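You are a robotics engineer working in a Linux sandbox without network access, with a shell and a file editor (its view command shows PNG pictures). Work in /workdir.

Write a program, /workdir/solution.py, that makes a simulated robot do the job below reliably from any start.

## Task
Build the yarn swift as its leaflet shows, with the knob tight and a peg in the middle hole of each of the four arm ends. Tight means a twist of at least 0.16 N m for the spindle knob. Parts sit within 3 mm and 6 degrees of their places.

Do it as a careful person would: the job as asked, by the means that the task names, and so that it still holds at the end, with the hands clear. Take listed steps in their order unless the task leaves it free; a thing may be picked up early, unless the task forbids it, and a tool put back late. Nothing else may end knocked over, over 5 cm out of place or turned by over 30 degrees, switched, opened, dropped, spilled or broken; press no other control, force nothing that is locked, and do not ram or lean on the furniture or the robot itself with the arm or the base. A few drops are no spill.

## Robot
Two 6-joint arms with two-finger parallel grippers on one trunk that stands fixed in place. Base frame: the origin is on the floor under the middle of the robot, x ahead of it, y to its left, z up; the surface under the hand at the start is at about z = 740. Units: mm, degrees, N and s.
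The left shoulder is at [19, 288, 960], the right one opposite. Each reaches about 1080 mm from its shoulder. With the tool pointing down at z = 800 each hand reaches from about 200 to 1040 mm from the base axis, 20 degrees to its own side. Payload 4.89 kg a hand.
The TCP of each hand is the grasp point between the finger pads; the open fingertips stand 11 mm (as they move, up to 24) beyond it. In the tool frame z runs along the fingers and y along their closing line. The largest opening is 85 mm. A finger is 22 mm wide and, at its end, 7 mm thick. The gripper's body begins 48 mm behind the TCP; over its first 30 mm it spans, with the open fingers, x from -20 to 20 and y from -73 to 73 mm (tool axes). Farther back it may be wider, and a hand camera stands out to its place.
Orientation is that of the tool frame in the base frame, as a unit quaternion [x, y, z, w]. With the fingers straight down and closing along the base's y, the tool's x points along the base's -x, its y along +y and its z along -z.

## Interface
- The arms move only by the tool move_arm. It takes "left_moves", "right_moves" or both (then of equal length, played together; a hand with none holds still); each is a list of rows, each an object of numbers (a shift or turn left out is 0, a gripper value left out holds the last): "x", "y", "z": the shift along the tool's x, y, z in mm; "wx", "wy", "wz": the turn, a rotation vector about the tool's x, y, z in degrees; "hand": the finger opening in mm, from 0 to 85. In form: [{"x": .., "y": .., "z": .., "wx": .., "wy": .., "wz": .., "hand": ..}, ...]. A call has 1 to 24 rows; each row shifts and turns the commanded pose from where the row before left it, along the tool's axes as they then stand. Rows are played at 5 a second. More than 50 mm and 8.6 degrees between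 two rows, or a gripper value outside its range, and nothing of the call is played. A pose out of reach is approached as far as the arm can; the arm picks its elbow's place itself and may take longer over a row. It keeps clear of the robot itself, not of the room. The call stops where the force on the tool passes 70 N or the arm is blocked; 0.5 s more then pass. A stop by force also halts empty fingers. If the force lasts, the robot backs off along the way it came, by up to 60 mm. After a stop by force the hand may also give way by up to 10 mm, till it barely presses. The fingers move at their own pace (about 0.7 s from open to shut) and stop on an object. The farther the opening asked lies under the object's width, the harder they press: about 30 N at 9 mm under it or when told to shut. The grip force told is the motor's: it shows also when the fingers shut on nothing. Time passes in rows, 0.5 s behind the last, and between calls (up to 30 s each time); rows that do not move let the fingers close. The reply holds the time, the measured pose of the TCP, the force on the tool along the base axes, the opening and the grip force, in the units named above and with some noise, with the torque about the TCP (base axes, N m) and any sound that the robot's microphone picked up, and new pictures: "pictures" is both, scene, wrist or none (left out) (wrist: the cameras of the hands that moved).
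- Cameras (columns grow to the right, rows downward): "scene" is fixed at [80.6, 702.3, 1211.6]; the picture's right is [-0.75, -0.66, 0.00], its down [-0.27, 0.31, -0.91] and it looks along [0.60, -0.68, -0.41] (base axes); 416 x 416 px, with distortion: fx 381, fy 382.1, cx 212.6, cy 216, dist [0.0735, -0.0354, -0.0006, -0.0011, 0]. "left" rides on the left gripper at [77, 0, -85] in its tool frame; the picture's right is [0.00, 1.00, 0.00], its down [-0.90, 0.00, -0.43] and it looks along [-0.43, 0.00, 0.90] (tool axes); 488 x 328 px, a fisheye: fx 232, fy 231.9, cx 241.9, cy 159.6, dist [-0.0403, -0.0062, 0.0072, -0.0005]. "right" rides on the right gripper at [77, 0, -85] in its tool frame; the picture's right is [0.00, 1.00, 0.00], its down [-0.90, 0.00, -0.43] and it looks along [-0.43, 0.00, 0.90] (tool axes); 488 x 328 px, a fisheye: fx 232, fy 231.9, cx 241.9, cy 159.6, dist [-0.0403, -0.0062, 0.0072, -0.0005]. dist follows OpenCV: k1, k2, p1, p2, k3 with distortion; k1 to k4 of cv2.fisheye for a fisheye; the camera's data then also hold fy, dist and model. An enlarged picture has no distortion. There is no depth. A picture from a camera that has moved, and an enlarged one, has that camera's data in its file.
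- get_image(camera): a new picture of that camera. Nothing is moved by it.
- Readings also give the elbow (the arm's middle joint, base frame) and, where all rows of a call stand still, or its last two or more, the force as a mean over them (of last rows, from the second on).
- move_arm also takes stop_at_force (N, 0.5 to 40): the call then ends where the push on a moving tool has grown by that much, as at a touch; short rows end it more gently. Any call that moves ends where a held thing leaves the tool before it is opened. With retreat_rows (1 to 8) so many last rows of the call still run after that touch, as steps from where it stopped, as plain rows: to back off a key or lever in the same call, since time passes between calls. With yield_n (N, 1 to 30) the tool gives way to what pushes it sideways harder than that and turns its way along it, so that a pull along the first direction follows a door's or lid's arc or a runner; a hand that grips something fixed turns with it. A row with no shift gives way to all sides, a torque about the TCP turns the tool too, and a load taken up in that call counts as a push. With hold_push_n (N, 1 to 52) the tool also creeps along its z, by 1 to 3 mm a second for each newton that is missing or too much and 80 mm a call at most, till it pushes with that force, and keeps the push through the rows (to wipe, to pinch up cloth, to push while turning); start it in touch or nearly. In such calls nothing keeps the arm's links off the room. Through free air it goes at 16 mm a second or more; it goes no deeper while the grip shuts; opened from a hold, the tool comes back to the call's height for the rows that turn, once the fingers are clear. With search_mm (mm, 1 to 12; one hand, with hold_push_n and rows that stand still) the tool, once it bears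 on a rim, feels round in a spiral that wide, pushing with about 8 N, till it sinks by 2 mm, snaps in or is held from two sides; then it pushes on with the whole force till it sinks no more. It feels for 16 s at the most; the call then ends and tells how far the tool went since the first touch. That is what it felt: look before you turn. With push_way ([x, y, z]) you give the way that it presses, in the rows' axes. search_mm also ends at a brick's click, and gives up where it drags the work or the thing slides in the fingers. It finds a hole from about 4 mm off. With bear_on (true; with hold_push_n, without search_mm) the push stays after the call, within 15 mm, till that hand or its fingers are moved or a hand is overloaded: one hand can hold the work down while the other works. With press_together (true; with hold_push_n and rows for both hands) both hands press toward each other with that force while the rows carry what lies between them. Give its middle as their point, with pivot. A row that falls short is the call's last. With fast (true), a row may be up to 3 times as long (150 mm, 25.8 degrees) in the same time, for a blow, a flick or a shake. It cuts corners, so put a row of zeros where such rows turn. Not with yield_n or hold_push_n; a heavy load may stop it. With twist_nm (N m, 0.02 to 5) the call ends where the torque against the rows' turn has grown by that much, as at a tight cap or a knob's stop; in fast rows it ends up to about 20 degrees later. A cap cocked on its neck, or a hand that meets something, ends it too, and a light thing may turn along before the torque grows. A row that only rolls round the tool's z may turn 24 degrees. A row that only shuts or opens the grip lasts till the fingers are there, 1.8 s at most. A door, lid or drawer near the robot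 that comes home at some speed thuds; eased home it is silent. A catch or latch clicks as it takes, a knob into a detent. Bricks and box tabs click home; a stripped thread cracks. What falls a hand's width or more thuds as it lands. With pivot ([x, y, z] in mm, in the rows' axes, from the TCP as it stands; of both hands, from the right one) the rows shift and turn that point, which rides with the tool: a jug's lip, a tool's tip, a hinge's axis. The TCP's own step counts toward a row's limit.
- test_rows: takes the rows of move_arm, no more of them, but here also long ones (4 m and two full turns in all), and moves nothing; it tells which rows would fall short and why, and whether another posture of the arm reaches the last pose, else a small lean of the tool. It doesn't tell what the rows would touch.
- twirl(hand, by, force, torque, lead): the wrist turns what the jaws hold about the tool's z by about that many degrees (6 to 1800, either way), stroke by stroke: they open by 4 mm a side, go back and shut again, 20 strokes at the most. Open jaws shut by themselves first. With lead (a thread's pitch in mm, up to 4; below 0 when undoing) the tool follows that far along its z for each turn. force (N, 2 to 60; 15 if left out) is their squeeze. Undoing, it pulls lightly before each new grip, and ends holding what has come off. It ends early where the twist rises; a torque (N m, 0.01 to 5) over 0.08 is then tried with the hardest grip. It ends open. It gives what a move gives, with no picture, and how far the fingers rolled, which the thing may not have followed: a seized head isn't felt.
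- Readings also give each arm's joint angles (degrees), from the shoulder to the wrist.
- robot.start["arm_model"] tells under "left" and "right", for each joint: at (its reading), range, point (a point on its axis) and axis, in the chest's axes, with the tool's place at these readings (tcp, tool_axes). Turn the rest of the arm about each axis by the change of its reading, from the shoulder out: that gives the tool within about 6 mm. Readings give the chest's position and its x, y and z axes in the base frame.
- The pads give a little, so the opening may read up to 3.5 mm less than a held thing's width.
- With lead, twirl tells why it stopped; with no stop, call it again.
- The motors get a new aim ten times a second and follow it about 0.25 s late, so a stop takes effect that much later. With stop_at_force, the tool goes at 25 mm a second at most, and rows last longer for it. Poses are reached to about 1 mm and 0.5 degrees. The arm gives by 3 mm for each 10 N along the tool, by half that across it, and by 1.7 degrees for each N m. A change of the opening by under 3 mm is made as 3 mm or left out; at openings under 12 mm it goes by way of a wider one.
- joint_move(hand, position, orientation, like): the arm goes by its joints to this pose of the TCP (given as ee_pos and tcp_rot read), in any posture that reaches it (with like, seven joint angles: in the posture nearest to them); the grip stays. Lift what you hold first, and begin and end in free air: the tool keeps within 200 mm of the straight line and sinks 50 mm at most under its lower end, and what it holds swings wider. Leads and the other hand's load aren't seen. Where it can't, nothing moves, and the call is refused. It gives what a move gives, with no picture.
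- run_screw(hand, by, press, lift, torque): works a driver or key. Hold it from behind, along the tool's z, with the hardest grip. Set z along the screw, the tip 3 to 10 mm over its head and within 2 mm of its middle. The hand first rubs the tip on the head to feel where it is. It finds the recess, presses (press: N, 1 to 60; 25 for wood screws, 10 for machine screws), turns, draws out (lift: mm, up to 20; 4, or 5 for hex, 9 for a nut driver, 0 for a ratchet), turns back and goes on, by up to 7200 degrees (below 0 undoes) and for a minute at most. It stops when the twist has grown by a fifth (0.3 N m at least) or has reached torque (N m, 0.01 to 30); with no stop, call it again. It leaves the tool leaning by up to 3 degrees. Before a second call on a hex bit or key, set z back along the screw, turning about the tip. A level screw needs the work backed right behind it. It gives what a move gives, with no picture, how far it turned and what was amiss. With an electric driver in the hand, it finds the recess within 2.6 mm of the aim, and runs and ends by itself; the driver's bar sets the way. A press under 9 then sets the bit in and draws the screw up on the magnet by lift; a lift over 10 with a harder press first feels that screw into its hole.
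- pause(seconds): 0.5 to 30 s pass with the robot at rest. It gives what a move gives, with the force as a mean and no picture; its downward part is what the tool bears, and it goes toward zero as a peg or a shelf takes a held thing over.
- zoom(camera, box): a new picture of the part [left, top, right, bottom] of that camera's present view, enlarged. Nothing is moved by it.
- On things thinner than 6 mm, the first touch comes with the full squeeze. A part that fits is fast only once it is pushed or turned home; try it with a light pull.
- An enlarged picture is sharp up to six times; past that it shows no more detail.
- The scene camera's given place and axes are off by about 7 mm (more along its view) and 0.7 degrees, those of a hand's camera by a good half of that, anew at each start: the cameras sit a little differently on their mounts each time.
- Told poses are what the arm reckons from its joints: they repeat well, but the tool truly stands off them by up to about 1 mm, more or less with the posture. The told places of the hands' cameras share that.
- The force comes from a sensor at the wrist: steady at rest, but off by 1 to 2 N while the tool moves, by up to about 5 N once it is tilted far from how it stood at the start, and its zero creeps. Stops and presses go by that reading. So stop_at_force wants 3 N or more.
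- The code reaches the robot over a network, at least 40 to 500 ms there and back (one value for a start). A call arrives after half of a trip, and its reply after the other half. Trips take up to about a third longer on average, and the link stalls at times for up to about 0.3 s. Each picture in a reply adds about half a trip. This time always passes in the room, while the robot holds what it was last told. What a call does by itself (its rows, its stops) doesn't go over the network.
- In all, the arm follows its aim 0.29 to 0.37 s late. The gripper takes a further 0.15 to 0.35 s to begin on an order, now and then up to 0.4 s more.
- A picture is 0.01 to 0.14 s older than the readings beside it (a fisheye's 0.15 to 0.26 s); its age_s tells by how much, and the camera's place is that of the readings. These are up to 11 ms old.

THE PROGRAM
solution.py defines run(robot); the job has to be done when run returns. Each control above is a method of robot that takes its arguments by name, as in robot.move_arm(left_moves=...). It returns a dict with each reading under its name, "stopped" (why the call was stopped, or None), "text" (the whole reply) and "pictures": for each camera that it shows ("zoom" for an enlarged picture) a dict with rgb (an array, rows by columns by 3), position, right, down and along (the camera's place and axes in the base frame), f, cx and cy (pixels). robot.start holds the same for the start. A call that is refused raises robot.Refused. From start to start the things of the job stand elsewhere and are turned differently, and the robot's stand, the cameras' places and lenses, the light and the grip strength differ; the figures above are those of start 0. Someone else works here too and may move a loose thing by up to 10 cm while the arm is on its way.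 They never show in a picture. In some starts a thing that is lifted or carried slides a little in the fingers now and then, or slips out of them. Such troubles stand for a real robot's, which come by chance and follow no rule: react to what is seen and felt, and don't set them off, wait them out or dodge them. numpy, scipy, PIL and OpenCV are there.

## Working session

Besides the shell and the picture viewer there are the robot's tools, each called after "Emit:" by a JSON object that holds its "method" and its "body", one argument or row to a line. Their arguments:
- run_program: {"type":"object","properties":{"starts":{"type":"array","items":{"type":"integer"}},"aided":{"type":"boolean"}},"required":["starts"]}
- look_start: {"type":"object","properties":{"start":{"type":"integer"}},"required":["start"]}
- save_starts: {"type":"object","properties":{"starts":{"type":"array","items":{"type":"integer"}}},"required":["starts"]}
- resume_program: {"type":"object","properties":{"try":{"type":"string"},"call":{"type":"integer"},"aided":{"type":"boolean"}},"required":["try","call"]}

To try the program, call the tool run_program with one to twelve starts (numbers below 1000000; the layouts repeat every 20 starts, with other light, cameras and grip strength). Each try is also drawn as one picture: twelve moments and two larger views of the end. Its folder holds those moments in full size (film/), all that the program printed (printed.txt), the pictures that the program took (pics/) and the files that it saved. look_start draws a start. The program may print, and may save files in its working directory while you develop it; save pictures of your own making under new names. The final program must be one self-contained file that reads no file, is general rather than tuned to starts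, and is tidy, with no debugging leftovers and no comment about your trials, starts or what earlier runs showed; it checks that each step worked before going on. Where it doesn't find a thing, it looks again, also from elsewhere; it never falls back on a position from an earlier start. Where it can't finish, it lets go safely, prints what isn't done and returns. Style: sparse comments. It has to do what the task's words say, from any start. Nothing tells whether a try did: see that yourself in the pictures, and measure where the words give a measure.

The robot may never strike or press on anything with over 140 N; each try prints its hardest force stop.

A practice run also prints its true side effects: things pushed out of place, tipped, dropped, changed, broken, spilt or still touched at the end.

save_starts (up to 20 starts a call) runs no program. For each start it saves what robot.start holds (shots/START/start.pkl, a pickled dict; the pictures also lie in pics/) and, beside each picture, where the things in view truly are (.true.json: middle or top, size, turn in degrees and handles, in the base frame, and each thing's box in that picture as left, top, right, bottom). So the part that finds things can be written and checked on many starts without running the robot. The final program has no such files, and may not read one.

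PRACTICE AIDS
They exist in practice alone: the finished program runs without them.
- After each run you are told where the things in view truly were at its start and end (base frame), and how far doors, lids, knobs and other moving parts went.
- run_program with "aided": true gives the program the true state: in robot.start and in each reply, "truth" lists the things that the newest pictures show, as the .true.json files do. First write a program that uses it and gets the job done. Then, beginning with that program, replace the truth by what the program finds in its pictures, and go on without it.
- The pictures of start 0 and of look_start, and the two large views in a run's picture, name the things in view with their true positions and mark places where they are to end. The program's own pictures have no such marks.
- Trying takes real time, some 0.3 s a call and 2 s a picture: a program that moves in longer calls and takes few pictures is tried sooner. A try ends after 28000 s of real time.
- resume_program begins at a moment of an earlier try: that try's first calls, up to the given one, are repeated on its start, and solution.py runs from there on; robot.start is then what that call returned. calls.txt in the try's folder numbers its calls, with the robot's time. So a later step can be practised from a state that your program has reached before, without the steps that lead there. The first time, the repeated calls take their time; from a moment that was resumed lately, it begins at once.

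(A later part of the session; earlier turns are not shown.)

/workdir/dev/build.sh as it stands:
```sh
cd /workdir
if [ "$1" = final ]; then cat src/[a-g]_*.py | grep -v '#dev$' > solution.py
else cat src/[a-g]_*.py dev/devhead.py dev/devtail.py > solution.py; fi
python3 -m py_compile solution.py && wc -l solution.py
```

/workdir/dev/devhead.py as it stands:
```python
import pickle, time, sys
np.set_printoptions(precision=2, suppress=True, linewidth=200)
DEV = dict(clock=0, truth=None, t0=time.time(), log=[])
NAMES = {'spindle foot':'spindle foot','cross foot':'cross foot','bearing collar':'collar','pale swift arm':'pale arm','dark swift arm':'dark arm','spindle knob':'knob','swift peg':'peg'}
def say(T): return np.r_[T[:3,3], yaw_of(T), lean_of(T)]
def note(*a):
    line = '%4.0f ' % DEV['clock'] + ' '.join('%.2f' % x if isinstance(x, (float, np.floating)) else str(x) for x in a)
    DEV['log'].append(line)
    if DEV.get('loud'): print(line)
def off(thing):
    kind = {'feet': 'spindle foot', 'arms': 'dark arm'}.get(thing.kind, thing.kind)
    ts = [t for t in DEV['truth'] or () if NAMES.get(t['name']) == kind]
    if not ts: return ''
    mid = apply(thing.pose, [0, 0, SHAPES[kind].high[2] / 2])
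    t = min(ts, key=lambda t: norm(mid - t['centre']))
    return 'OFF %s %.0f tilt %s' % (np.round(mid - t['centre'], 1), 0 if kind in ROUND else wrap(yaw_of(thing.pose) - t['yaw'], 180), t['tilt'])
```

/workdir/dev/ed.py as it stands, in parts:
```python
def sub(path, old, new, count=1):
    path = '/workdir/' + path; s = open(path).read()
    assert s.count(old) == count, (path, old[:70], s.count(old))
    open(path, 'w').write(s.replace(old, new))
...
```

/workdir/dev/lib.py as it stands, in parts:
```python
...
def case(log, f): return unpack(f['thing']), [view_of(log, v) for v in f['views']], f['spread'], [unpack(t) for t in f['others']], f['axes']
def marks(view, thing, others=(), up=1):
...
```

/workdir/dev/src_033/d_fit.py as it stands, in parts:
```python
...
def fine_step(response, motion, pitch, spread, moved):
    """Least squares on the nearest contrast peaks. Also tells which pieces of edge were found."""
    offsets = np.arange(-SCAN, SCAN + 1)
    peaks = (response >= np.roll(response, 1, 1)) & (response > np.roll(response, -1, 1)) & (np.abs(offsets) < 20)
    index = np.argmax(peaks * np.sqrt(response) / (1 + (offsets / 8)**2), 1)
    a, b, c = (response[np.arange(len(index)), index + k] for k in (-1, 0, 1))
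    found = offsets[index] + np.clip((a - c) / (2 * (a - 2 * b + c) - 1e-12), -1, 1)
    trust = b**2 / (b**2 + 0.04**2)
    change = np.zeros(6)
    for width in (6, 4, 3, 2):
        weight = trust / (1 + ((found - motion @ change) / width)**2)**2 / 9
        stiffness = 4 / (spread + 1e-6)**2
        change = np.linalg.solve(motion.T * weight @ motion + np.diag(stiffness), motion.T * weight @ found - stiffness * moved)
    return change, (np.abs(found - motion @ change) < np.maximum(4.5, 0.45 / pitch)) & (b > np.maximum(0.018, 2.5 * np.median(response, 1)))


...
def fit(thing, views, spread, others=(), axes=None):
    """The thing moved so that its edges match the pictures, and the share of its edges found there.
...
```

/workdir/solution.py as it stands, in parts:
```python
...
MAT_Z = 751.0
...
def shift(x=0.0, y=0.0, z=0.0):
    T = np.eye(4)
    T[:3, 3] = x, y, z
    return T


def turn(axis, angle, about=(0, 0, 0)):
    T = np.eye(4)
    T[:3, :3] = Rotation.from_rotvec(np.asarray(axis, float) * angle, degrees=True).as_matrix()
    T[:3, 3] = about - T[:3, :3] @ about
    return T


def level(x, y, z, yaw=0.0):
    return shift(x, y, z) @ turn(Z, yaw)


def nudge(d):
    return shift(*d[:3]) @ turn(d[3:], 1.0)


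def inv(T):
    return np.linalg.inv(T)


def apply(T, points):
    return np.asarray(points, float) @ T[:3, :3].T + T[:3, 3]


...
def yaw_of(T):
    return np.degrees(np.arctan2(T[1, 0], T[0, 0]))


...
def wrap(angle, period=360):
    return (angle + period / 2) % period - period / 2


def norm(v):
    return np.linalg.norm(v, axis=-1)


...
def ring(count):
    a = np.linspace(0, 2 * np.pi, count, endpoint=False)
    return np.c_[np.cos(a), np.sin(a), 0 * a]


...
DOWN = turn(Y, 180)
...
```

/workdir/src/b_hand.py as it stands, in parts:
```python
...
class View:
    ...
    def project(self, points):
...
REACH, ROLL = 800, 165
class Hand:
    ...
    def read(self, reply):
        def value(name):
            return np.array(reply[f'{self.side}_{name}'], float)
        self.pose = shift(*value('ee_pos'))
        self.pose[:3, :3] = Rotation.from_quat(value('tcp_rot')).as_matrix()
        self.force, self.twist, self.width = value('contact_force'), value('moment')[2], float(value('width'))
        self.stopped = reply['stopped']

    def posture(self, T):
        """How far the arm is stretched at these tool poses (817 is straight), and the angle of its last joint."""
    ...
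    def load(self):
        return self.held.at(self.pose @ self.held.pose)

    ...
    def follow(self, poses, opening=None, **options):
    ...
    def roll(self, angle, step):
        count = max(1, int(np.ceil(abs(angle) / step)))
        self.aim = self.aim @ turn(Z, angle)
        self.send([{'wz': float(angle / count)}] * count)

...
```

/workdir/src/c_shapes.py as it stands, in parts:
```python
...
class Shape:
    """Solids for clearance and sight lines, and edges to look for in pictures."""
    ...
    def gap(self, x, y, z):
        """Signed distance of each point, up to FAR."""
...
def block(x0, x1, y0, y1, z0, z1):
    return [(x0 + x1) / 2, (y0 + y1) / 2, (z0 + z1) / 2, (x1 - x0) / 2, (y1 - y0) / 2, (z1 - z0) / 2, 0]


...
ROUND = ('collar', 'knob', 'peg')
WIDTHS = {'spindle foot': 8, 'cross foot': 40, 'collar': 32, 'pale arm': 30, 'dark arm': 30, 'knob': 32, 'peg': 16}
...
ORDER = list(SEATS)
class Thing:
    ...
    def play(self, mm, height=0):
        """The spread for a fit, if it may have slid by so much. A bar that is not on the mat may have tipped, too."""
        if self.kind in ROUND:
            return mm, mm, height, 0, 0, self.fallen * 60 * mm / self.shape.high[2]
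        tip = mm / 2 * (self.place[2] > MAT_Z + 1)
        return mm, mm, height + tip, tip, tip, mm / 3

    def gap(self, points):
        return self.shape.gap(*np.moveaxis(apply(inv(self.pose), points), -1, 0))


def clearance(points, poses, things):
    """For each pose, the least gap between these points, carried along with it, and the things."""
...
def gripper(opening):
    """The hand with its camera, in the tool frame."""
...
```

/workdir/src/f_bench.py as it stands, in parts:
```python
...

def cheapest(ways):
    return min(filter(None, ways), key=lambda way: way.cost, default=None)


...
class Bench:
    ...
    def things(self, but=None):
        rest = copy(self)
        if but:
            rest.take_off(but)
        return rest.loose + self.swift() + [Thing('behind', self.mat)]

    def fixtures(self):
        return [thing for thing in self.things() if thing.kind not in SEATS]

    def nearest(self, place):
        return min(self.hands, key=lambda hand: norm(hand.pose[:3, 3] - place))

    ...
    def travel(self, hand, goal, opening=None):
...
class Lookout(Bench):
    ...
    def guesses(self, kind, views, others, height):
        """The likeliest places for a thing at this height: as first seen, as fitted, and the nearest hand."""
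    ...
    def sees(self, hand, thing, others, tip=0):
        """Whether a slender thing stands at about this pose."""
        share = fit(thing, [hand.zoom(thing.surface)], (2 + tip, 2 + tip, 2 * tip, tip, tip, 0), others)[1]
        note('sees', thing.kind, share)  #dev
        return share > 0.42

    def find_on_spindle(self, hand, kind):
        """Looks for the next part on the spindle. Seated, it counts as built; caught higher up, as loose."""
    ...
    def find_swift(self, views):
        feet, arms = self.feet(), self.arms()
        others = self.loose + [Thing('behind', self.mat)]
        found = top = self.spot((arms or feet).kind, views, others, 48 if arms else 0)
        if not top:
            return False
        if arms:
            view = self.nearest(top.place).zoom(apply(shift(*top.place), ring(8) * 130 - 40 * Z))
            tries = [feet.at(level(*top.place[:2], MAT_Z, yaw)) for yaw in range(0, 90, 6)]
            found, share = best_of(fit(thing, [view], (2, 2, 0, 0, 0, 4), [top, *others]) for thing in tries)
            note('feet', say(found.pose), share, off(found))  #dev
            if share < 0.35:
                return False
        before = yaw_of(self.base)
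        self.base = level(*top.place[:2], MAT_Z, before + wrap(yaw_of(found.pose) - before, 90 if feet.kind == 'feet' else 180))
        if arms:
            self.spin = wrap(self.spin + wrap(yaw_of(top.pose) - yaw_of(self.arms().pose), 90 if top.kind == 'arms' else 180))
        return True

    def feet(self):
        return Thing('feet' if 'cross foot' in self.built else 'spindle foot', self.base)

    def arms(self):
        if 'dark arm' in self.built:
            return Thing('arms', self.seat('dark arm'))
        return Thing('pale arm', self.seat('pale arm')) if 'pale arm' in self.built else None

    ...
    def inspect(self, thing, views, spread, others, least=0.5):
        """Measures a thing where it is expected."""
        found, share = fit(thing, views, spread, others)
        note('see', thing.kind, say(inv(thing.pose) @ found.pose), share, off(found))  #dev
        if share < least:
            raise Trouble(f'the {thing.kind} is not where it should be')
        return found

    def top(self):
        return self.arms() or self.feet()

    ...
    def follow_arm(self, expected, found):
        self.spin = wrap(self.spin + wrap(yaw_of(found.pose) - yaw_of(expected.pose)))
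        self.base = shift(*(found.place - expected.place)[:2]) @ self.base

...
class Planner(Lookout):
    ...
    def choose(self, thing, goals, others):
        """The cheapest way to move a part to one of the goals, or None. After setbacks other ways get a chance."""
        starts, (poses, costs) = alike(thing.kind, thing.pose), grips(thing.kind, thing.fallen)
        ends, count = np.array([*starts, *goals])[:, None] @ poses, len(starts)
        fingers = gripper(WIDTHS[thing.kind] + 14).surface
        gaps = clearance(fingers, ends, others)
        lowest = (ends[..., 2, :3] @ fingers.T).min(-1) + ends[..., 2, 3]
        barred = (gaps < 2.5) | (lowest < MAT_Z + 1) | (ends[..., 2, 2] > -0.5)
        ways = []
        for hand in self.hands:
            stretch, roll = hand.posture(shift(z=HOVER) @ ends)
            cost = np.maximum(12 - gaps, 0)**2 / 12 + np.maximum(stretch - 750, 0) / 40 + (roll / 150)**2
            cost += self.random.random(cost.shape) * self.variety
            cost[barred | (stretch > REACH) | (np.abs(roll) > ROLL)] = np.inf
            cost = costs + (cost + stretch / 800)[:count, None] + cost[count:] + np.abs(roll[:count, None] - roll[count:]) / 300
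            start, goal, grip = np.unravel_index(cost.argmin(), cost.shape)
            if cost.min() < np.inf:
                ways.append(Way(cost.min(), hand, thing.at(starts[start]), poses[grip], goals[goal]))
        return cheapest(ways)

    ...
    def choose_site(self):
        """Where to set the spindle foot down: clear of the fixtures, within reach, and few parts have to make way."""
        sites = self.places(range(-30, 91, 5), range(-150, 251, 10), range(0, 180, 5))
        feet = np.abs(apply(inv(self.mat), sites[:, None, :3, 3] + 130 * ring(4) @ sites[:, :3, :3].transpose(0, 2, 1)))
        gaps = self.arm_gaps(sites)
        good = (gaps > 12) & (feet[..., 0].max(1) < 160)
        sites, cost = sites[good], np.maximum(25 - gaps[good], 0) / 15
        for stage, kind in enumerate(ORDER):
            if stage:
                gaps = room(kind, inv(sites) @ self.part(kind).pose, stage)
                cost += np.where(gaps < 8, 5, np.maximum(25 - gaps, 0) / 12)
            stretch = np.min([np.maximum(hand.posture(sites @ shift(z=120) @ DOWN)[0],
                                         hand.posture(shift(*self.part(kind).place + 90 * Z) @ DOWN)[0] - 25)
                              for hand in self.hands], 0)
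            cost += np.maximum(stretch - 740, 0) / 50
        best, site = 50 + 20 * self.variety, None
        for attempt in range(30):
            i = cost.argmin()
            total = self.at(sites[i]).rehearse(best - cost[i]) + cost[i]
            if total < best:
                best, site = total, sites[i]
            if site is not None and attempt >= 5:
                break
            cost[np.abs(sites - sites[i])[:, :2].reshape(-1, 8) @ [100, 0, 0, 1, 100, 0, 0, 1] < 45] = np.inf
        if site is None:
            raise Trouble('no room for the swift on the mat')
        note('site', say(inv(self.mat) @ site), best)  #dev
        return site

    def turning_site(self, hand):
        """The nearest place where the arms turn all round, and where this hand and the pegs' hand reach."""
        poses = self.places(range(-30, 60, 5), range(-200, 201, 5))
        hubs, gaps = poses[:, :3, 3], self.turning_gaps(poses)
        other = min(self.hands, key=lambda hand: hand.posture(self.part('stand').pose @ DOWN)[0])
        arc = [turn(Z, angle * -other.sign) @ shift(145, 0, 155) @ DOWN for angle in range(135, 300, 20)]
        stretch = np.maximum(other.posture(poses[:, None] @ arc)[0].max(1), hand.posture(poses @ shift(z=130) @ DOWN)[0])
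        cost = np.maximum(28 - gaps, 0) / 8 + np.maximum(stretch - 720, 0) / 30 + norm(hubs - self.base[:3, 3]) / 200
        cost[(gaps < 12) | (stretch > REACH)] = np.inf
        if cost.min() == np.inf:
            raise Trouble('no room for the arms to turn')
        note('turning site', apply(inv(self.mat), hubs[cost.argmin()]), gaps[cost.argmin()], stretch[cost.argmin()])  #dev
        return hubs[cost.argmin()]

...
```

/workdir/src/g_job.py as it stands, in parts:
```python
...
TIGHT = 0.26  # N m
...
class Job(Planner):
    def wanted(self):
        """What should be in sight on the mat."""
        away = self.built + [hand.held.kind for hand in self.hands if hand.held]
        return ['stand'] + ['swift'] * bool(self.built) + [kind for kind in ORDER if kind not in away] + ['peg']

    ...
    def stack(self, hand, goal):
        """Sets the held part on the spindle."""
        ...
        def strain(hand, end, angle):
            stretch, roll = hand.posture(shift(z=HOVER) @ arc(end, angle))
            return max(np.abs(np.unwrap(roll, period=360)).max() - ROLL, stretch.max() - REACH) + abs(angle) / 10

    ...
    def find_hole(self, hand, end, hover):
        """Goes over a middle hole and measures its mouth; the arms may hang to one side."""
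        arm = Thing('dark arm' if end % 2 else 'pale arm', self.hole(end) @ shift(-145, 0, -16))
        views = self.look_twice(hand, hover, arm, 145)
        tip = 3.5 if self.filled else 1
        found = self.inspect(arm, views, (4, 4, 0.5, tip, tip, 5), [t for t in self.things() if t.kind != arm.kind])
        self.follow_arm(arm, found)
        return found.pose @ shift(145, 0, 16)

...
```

```bash
cd /workdir && for f in src/[a-g]_*.py; do awk -v f=${f:4:1} 'length > 120 && !/#dev$/ {print f":"FNR":"$0}' $f; done
```

```text
b:67:        swing = np.arctan2(wrist[..., 1], wrist[..., 0]) + self.sign * np.arcsin(np.minimum(1, 134 / norm(wrist[..., :2])))
c:104:    return Shape([*a.solids, *b.solids[:, [1, 0, 2, 4, 3, 5, 6]]], a.edges + [e[..., [1, 0, 2]] for e in b.edges], a.profile)
c:117:    'peg': turned([(4, 0), (4, 14), (7.5, 14), (7.5, 102), (9.5, 107), (9.5, 111), (6, 115)], [(4, 1), (7.5, 14), (9.5, 111)]),
c:122:    'behind': Shape([block(214, 600, -600, 600, -20, 67), block(270, 600, -600, 600, 0, 150), block(325, 600, -600, 600, 0, 260)]),
d:27:    motion = np.stack([((view.project(apply(axes @ nudge(0.1 * d) @ inv(axes), middles)) - uv[:, 2]) * across[:, 2]).sum(1)
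d:66:        change = np.linalg.solve(motion.T * weight @ motion + np.diag(stiffness), motion.T * weight @ found - stiffness * moved)
d:67:    return change, (np.abs(found - motion @ change) < np.maximum(4.5, 0.45 / pitch)) & (b > np.maximum(0.018, 2.5 * np.median(response, 1)))
e:31:        sides = [(n, (n + np.cross(Z, n) * np.linspace(-0.9, 0.9, 12)[:, None]) * [length / 2, width / 2, 0]) for n in ring(4)]
e:38:            inward = np.pad(np.float32(-sum((slope @ outward) * (facing @ outward > 0) for slope, facing in layers) / weights), pad)
e:39:            marks.append(sum(inward[i:i + rows, j:j + columns] for i, j, _ in np.rint(apply(R, rim) / cell).astype(int) + pad) / len(rim))
f:18:        ways = [(height - (3 if lean <= 90 else 7), 0, 0, sign * lean, (26 if lean == 90 else 32.5) - WIDTHS[kind] / 2, 0)
f:27:    poses = [level(0, 0, z, yaw) @ DOWN @ shift(-beside) @ turn(Y, lean) @ shift(z=-depth) for z, yaw, beside, lean, depth, _ in ways]
f:66:    for_hand = [clearance(apply(turn(Z, yaw), fingers), poses, built) for yaw in (range(0, 180, 30) if kind in ROUND else (0, 180))]
f:185:                self.travel(hand, self.mat @ level(x, y * hand.sign, z, yaw * hand.sign) @ DOWN, None if hand.held else 85)
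f:201:        if self.built and [kind] == ORDER[len(self.built):][:1] and self.find_on_spindle(self.nearest(self.base[:3, 3]), kind):
f:212:        free = ((guess, score) for guess, score in islice(found, 40) if all(t.gap(guess.place + 5 * Z) > 8 for t in taken))
f:216:            ranked.append((score + share * (1 if kind in ('collar', 'knob') else 0.3), guess, thing, self.hands[views.index(eye)]))
f:223:        for guess, thing, hand in (g for z in ((0, 17) if adrift else (height,)) for g in self.guesses(kind, views, others, z)):
f:225:            thing, share = (None, 0) if kind == 'peg' else fit(thing, [view], thing.play(4, 0 if hand.calibrated else 9), others)
f:232:            if share > merit and ('foot' not in kind or self.sees(hand, Thing('spindle', thing.pose), others) == (kind == 'spindle foot')):
f:262:            return 4 - sum(thing.kind == 'peg' for thing in self.things() + [hand.held for hand in self.hands if hand.held])
f:292:        self.base = level(*top.place[:2], MAT_Z, before + wrap(yaw_of(found.pose) - before, 90 if feet.kind == 'feet' else 180))
f:294:            self.spin = wrap(self.spin + wrap(yaw_of(top.pose) - yaw_of(self.arms().pose), 90 if top.kind == 'arms' else 180))
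f:335:            found = self.inspect(arms, views, (5, 5, 1, tip, tip, play), [t for t in self.things() if 'arm' not in t.kind])
f:338:        found = self.inspect(self.feet(), views, spread, [t for t in self.things() if 'foot' not in t.kind], 0.3 if arms else 0.5)
f:413:            cost = costs + (cost + stretch / 800)[:count, None] + cost[count:] + np.abs(roll[:count, None] - roll[count:]) / 300
f:433:        cost = norm(poses[:, :3, 3] - thing.place) / 150 + np.maximum(24 - gaps, 0) / 4 + np.maximum(stretch - 700, 0) / 30
f:537:        stretch = np.maximum(other.posture(poses[:, None] @ arc)[0].max(1), hand.posture(poses @ shift(z=130) @ DOWN)[0])
f:567:        """The way to move the next peg, or None, and how the arms have to stand for it: over the feet, lest the swift tip."""
g:74:                hand.follow([turn(Z, angle, hand.load.place) @ hand.aim for angle in (1, 2, 1, 0, -1, -2, -1, 0)], **push)
g:214:        if twist < TIGHT or self.inspect(knob, views, (0.7, 0.7, 12, 0, 0, 0), [self.top()]).place[2] > knob.place[2] + 3:
g:233:        hand, end, angle = min(product(self.hands, range(4), (angle, angle - 360 * np.sign(angle))), key=lambda way: strain(*way))
g:256:        """Pushes the held peg in and tells how deep it went. The arm tips under the least push, so the peg leans along."""
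g:318:            good = (stretch < REACH + 5) & (np.abs(roll) < ROLL) & (clearance(gripper(WIDTHS[kind] + 14).surface, tools, self.things()) > 2)
```

```bash
cd /workdir && cp -r src dev/src_035 && cat > /tmp/e.py <<'E'
exec(open('/workdir/dev/ed.py').read())
B, C, D, E_, F, G = ('src/' + n for n in ('b_hand.py', 'c_shapes.py', 'd_fit.py', 'e_find.py', 'f_bench.py', 'g_job.py'))
sub(B, '''        swing = np.arctan2(wrist[..., 1], wrist[..., 0]) + self.sign * np.arcsin(np.minimum(1, 134 / norm(wrist[..., :2])))
''', '''        offset = self.sign * np.arcsin(np.minimum(1, 134 / norm(wrist[..., :2])))
        swing = np.arctan2(wrist[..., 1], wrist[..., 0]) + offset
''')
sub(C, '''    return Shape([*a.solids, *b.solids[:, [1, 0, 2, 4, 3, 5, 6]]], a.edges + [e[..., [1, 0, 2]] for e in b.edges], a.profile)
''', '''    solids, edges = b.solids[:, [1, 0, 2, 4, 3, 5, 6]], [edge[..., [1, 0, 2]] for edge in b.edges]
    return Shape([*a.solids, *solids], a.edges + edges, a.profile)
''')
sub(C, '(9.5, 111), (6, 115)], [(4, 1)', '(9.5, 111), (6, 115)],\n                  [(4, 1)')
sub(C, "Shape([block(214, 600, -600, 600, -20, 67), block(270, 600, -600, 600, 0, 150), block(325, 600, -600, 600, 0, 260)]),", "Shape([block(x, 600, -600, 600, -20, z) for x, z in ((214, 67), (270, 150), (325, 260))]),")
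sub(D, '''    motion = np.stack([((view.project(apply(axes @ nudge(0.1 * d) @ inv(axes), middles)) - uv[:, 2]) * across[:, 2]).sum(1)
                       for d in np.eye(6)], 1) / 0.1
''', '''    nudged = [view.project(apply(axes @ nudge(0.1 * d) @ inv(axes), middles)) for d in np.eye(6)]
    motion = ((nudged - uv[:, 2]) * across[:, 2]).sum(2).T / 0.1
''')
sub(D, '''        weight = trust / (1 + ((found - motion @ change) / width)**2)**2 / 9
        stiffness = 4 / (spread + 1e-6)**2
        change = np.linalg.solve(motion.T * weight @ motion + np.diag(stiffness), motion.T * weight @ found - stiffness * moved)
    return change, (np.abs(found - motion @ change) < np.maximum(4.5, 0.45 / pitch)) & (b > np.maximum(0.018, 2.5 * np.median(response, 1)))
''', '''        weighted = motion.T * trust / (1 + ((found - motion @ change) / width)**2)**2 / 9
        stiffness = 4 / (spread + 1e-6)**2
        change = np.linalg.solve(weighted @ motion + np.diag(stiffness), weighted @ found - stiffness * moved)
    close = np.abs(found - motion @ change) < np.maximum(4.5, 0.45 / pitch)
    return change, close & (b > np.maximum(0.018, 2.5 * np.median(response, 1)))
''')
sub(E_, '''        sides = [(n, (n + np.cross(Z, n) * np.linspace(-0.9, 0.9, 12)[:, None]) * [length / 2, width / 2, 0]) for n in ring(4)]
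''', '''        along = np.linspace(-0.9, 0.9, 12)[:, None]
        sides = [(n, (n + np.cross(Z, n) * along) * [length / 2, width / 2, 0]) for n in ring(4)]
''')
sub(E_, '''            inward = np.pad(np.float32(-sum((slope @ outward) * (facing @ outward > 0) for slope, facing in layers) / weights), pad)
            marks.append(sum(inward[i:i + rows, j:j + columns] for i, j, _ in np.rint(apply(R, rim) / cell).astype(int) + pad) / len(rim))
''', '''            inward = -sum((slope @ outward) * (facing @ outward > 0) for slope, facing in layers) / weights
            inward, cells = np.pad(np.float32(inward), pad), np.rint(apply(R, rim) / cell).astype(int) + pad
            marks.append(sum(inward[i:i + rows, j:j + columns] for i, j, _ in cells) / len(rim))
''')
sub(F, '''        ways = [(height - (3 if lean <= 90 else 7), 0, 0, sign * lean, (26 if lean == 90 else 32.5) - WIDTHS[kind] / 2, 0)
''', '''        radius = WIDTHS[kind] / 2
        ways = [(height - (3 if lean <= 90 else 7), 0, 0, sign * lean, (26 if lean == 90 else 32.5) - radius, 0)
''')
sub(F, '@ shift(z=-depth) for z, yaw,', '@ shift(z=-depth)\n             for z, yaw,')
sub(F, '''    for_hand = [clearance(apply(turn(Z, yaw), fingers), poses, built) for yaw in (range(0, 180, 30) if kind in ROUND else (0, 180))]
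''', '''    yaws = range(0, 180, 30) if kind in ROUND else (0, 180)
    for_hand = [clearance(apply(turn(Z, yaw), fingers), poses, built) for yaw in yaws]
''')
sub(F, '''                self.travel(hand, self.mat @ level(x, y * hand.sign, z, yaw * hand.sign) @ DOWN, None if hand.held else 85)
''', '''                lookout = self.mat @ level(x, y * hand.sign, z, yaw * hand.sign) @ DOWN
                self.travel(hand, lookout, None if hand.held else 85)
''')
sub(F, '''        if self.built and [kind] == ORDER[len(self.built):][:1] and self.find_on_spindle(self.nearest(self.base[:3, 3]), kind):
''', '''        due = self.built and ORDER[:len(self.built) + 1] == [*self.built, kind]
        if due and self.find_on_spindle(self.nearest(self.base[:3, 3]), kind):
''')
sub(F, '''        free = ((guess, score) for guess, score in islice(found, 40) if all(t.gap(guess.place + 5 * Z) > 8 for t in taken))
''', '''        free = (entry for entry in islice(found, 40) if all(t.gap(entry[0].place + 5 * Z) > 8 for t in taken))
''')
sub(F, '''            ranked.append((score + share * (1 if kind in ('collar', 'knob') else 0.3), guess, thing, self.hands[views.index(eye)]))
''', '''            score += share * (1 if kind in ('collar', 'knob') else 0.3)
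            ranked.append((score, guess, thing, self.hands[views.index(eye)]))
''')
sub(F, '''        for guess, thing, hand in (g for z in ((0, 17) if adrift else (height,)) for g in self.guesses(kind, views, others, z)):
''', '''        heights = (0, 17) if adrift else (height,)
        for guess, thing, hand in (entry for z in heights for entry in self.guesses(kind, views, others, z)):
''')
sub(F, '''            thing, share = (None, 0) if kind == 'peg' else fit(thing, [view], thing.play(4, 0 if hand.calibrated else 9), others)
''', '''            spread = thing.play(4, 0 if hand.calibrated else 9)
            thing, share = (None, 0) if kind == 'peg' else fit(thing, [view], spread, others)
''')
sub(F, '''            if share > merit and ('foot' not in kind or self.sees(hand, Thing('spindle', thing.pose), others) == (kind == 'spindle foot')):
                best, merit = thing, share
''', '''            if share > merit and 'foot' in kind:
                # only the spindle tells the two feet apart
                share *= self.sees(hand, Thing('spindle', thing.pose), others) == (kind == 'spindle foot')
            if share > merit:
                best, merit = thing, share
''')
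sub(F, '''            return 4 - sum(thing.kind == 'peg' for thing in self.things() + [hand.held for hand in self.hands if hand.held])
''', '''            return 4 - sum(thing.kind == 'peg' for thing in self.things() + self.loads())
''')
sub(F, '''    def fixtures(self):''', '''    def loads(self):
        return [hand.load for hand in self.hands if hand.held]

    def fixtures(self):''')
sub(G, "away = self.built + [hand.held.kind for hand in self.hands if hand.held]", "away = self.built + [load.kind for load in self.loads()]")
sub(F, '''        before = yaw_of(self.base)
        self.base = level(*top.place[:2], MAT_Z, before + wrap(yaw_of(found.pose) - before, 90 if feet.kind == 'feet' else 180))
        if arms:
            self.spin = wrap(self.spin + wrap(yaw_of(top.pose) - yaw_of(self.arms().pose), 90 if top.kind == 'arms' else 180))
''', '''        change = wrap(yaw_of(found.pose) - yaw_of(self.base), 90 if feet.kind == 'feet' else 180)
        self.base = level(*top.place[:2], MAT_Z, yaw_of(self.base) + change)
        if arms:
            change = wrap(yaw_of(top.pose) - yaw_of(self.arms().pose), 90 if arms.kind == 'arms' else 180)
            self.spin = wrap(self.spin + change)
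''')
sub(F, '''            found = self.inspect(arms, views, (5, 5, 1, tip, tip, play), [t for t in self.things() if 'arm' not in t.kind])
            self.follow_arm(arms, found)
''', '''            self.follow_arm(arms, self.inspect(arms, views, (5, 5, 1, tip, tip, play), self.all_but('arm')))
''')
sub(F, "[t for t in self.things() if 'foot' not in t.kind], 0.3 if arms else 0.5)", "self.all_but('foot'), 0.3 if arms else 0.5)")
sub(G, "[t for t in self.things() if t.kind != arm.kind])", "self.all_but(arm.kind))")
sub(F, '''    def loads(self):''', '''    def all_but(self, word):
        return [thing for thing in self.things() if word not in thing.kind]

    def loads(self):''')
sub(F, '''            cost = costs + (cost + stretch / 800)[:count, None] + cost[count:] + np.abs(roll[:count, None] - roll[count:]) / 300
''', '''            cost = costs + (cost + stretch / 800)[:count, None] + cost[count:]
            cost += np.abs(roll[:count, None] - roll[count:]) / 300
''')
sub(F, '''        cost = norm(poses[:, :3, 3] - thing.place) / 150 + np.maximum(24 - gaps, 0) / 4 + np.maximum(stretch - 700, 0) / 30
''', '''        cost = norm(poses[:, :3, 3] - thing.place) / 150 + over(24, gaps) / 4 + over(stretch, 700) / 30
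''')
sub(F, "np.maximum(12 - gaps, 0)**2 / 12 + np.maximum(stretch - 750, 0) / 40", "over(12, gaps)**2 / 12 + over(stretch, 750) / 40")
sub(F, "np.maximum(25 - gaps[good], 0) / 15", "over(25, gaps[good]) / 15")
sub(F, "np.maximum(25 - gaps, 0) / 12", "over(25, gaps) / 12")
sub(F, "np.maximum(stretch - 740, 0) / 50", "over(stretch, 740) / 50")
sub(F, "np.maximum(28 - gaps, 0) / 8 + np.maximum(stretch - 720, 0) / 30", "over(28, gaps) / 8 + over(stretch, 720) / 30")
sub(F, '''def cheapest(ways):''', '''def over(a, b):
    return np.maximum(a - b, 0)


def cheapest(ways):''')
sub(F, '''        stretch = np.maximum(other.posture(poses[:, None] @ arc)[0].max(1), hand.posture(poses @ shift(z=130) @ DOWN)[0])
''', '''        stretch = other.posture(poses[:, None] @ arc)[0].max(1)
        stretch = np.maximum(stretch, hand.posture(poses @ shift(z=130) @ DOWN)[0])
''')
sub(F, '"""The way to move the next peg, or None, and how the arms have to stand for it: over the feet, lest the swift tip."""', '"""The way to move the next peg, or None, and the arms\' angle for it: over the feet, or the swift would tip."""')
sub(G, '''                hand.follow([turn(Z, angle, hand.load.place) @ hand.aim for angle in (1, 2, 1, 0, -1, -2, -1, 0)], **push)
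''', '''                hand.follow([turn(Z, a, hand.load.place) @ hand.aim for a in (1, 2, 1, 0, -1, -2, -1, 0)], **push)
''')
sub(G, '''        if twist < TIGHT or self.inspect(knob, views, (0.7, 0.7, 12, 0, 0, 0), [self.top()]).place[2] > knob.place[2] + 3:
''', '''        found = self.inspect(knob, views, (0.7, 0.7, 12, 0, 0, 0), [self.top()])
        if twist < TIGHT or found.place[2] > knob.place[2] + 3:
''')
sub(G, '''        hand, end, angle = min(product(self.hands, range(4), (angle, angle - 360 * np.sign(angle))), key=lambda way: strain(*way))
''', '''        ways = product(self.hands, range(4), (angle, angle - 360 * np.sign(angle)))
        hand, end, angle = min(ways, key=lambda way: strain(*way))
''')
sub(G, '"""Pushes the held peg in and tells how deep it went. The arm tips under the least push, so the peg leans along."""', '"""Pushes the held peg in and tells how deep it went. The arm tips under any push, so the peg leans along."""')
sub(G, '''            good = (stretch < REACH + 5) & (np.abs(roll) < ROLL) & (clearance(gripper(WIDTHS[kind] + 14).surface, tools, self.things()) > 2)
''', '''            gaps = clearance(gripper(WIDTHS[kind] + 14).surface, tools, self.things())
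            good = (stretch < REACH + 5) & (np.abs(roll) < ROLL) & (gaps > 2)
''')
E
python3 /tmp/e.py; sh dev/build.sh final; awk 'length > 120' solution.py; python3 dev/undef.py
cat > /tmp/a.py <<'E'
exec(open('/workdir/dev/lib.py').read())
log = load('033_start20'); d = []
for f in log['fits'][::6]:
    t, vs, sp, o, ax = case(log, f)
    r, s = fit(t, vs, sp, o, ax); d.append((abs(s - f['share']), norm(r.place - f['out'][:3, 3]) * (f['share'] > .6)))
print(len(d), np.percentile(d, [50, 90, 100], axis=0))
E
timeout 300 python3 /tmp/a.py; timeout 250 python3 dev/plansim.py | cut -c1-130 | sed -n '1p;7p;12p;19p'
```

```text
1552 solution.py
undefined set()
attrs set()
unused {'_', 'run'}
29 [[0.   0.02]
 [0.08 0.12]
 [0.14 0.37]]
0 site [ -5. -10. 125.] 1.4s PARK da:l1 sp:r1 cr:l2 co:l1 pa:l1 da:r1 kn:r1 p1 p2 p0 spin180 p3 0.3s 
6 site [-30.  90. 110.] 1.3s PARK pa:l1 sp:l1 cr:l2 co:l1 pa:r1 da:l2 kn:r1 p1 p2 p0 spin180 p3 0.4s travel right 10.78 
11 site [  0. -70. 125.] 1.7s PARK da:l1 sp:l1 cr:l2 co:l1 pa:l1 da:r1 kn:r4 p1 p2 p0 spin180 p3 0.3s 
18 site [  0.   0. 125.] 1.3s PARK da:r1 sp:l1 cr:l2 co:l1 pa:l1 da:r1 kn:r3 p1 p2 p0 p3 0.4s travel left 10.64 1 travel left 5.66
```

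```bash
cd /workdir && rm -rf dev/src_036 && cp -r src dev/src_036 && sh dev/build.sh && cat dev/sabotage.py >> solution.py && cat >> solution.py <<'E'
SALT, LATE = 1, 6
def DROPS(rnd): return [['spindle foot', 'cross foot', 'pale arm', 'dark arm'][rnd.integers(4)], 'collar', 'knob', 'peg']
E
python3 -m py_compile solution.py
```

```text
1649 solution.py
```

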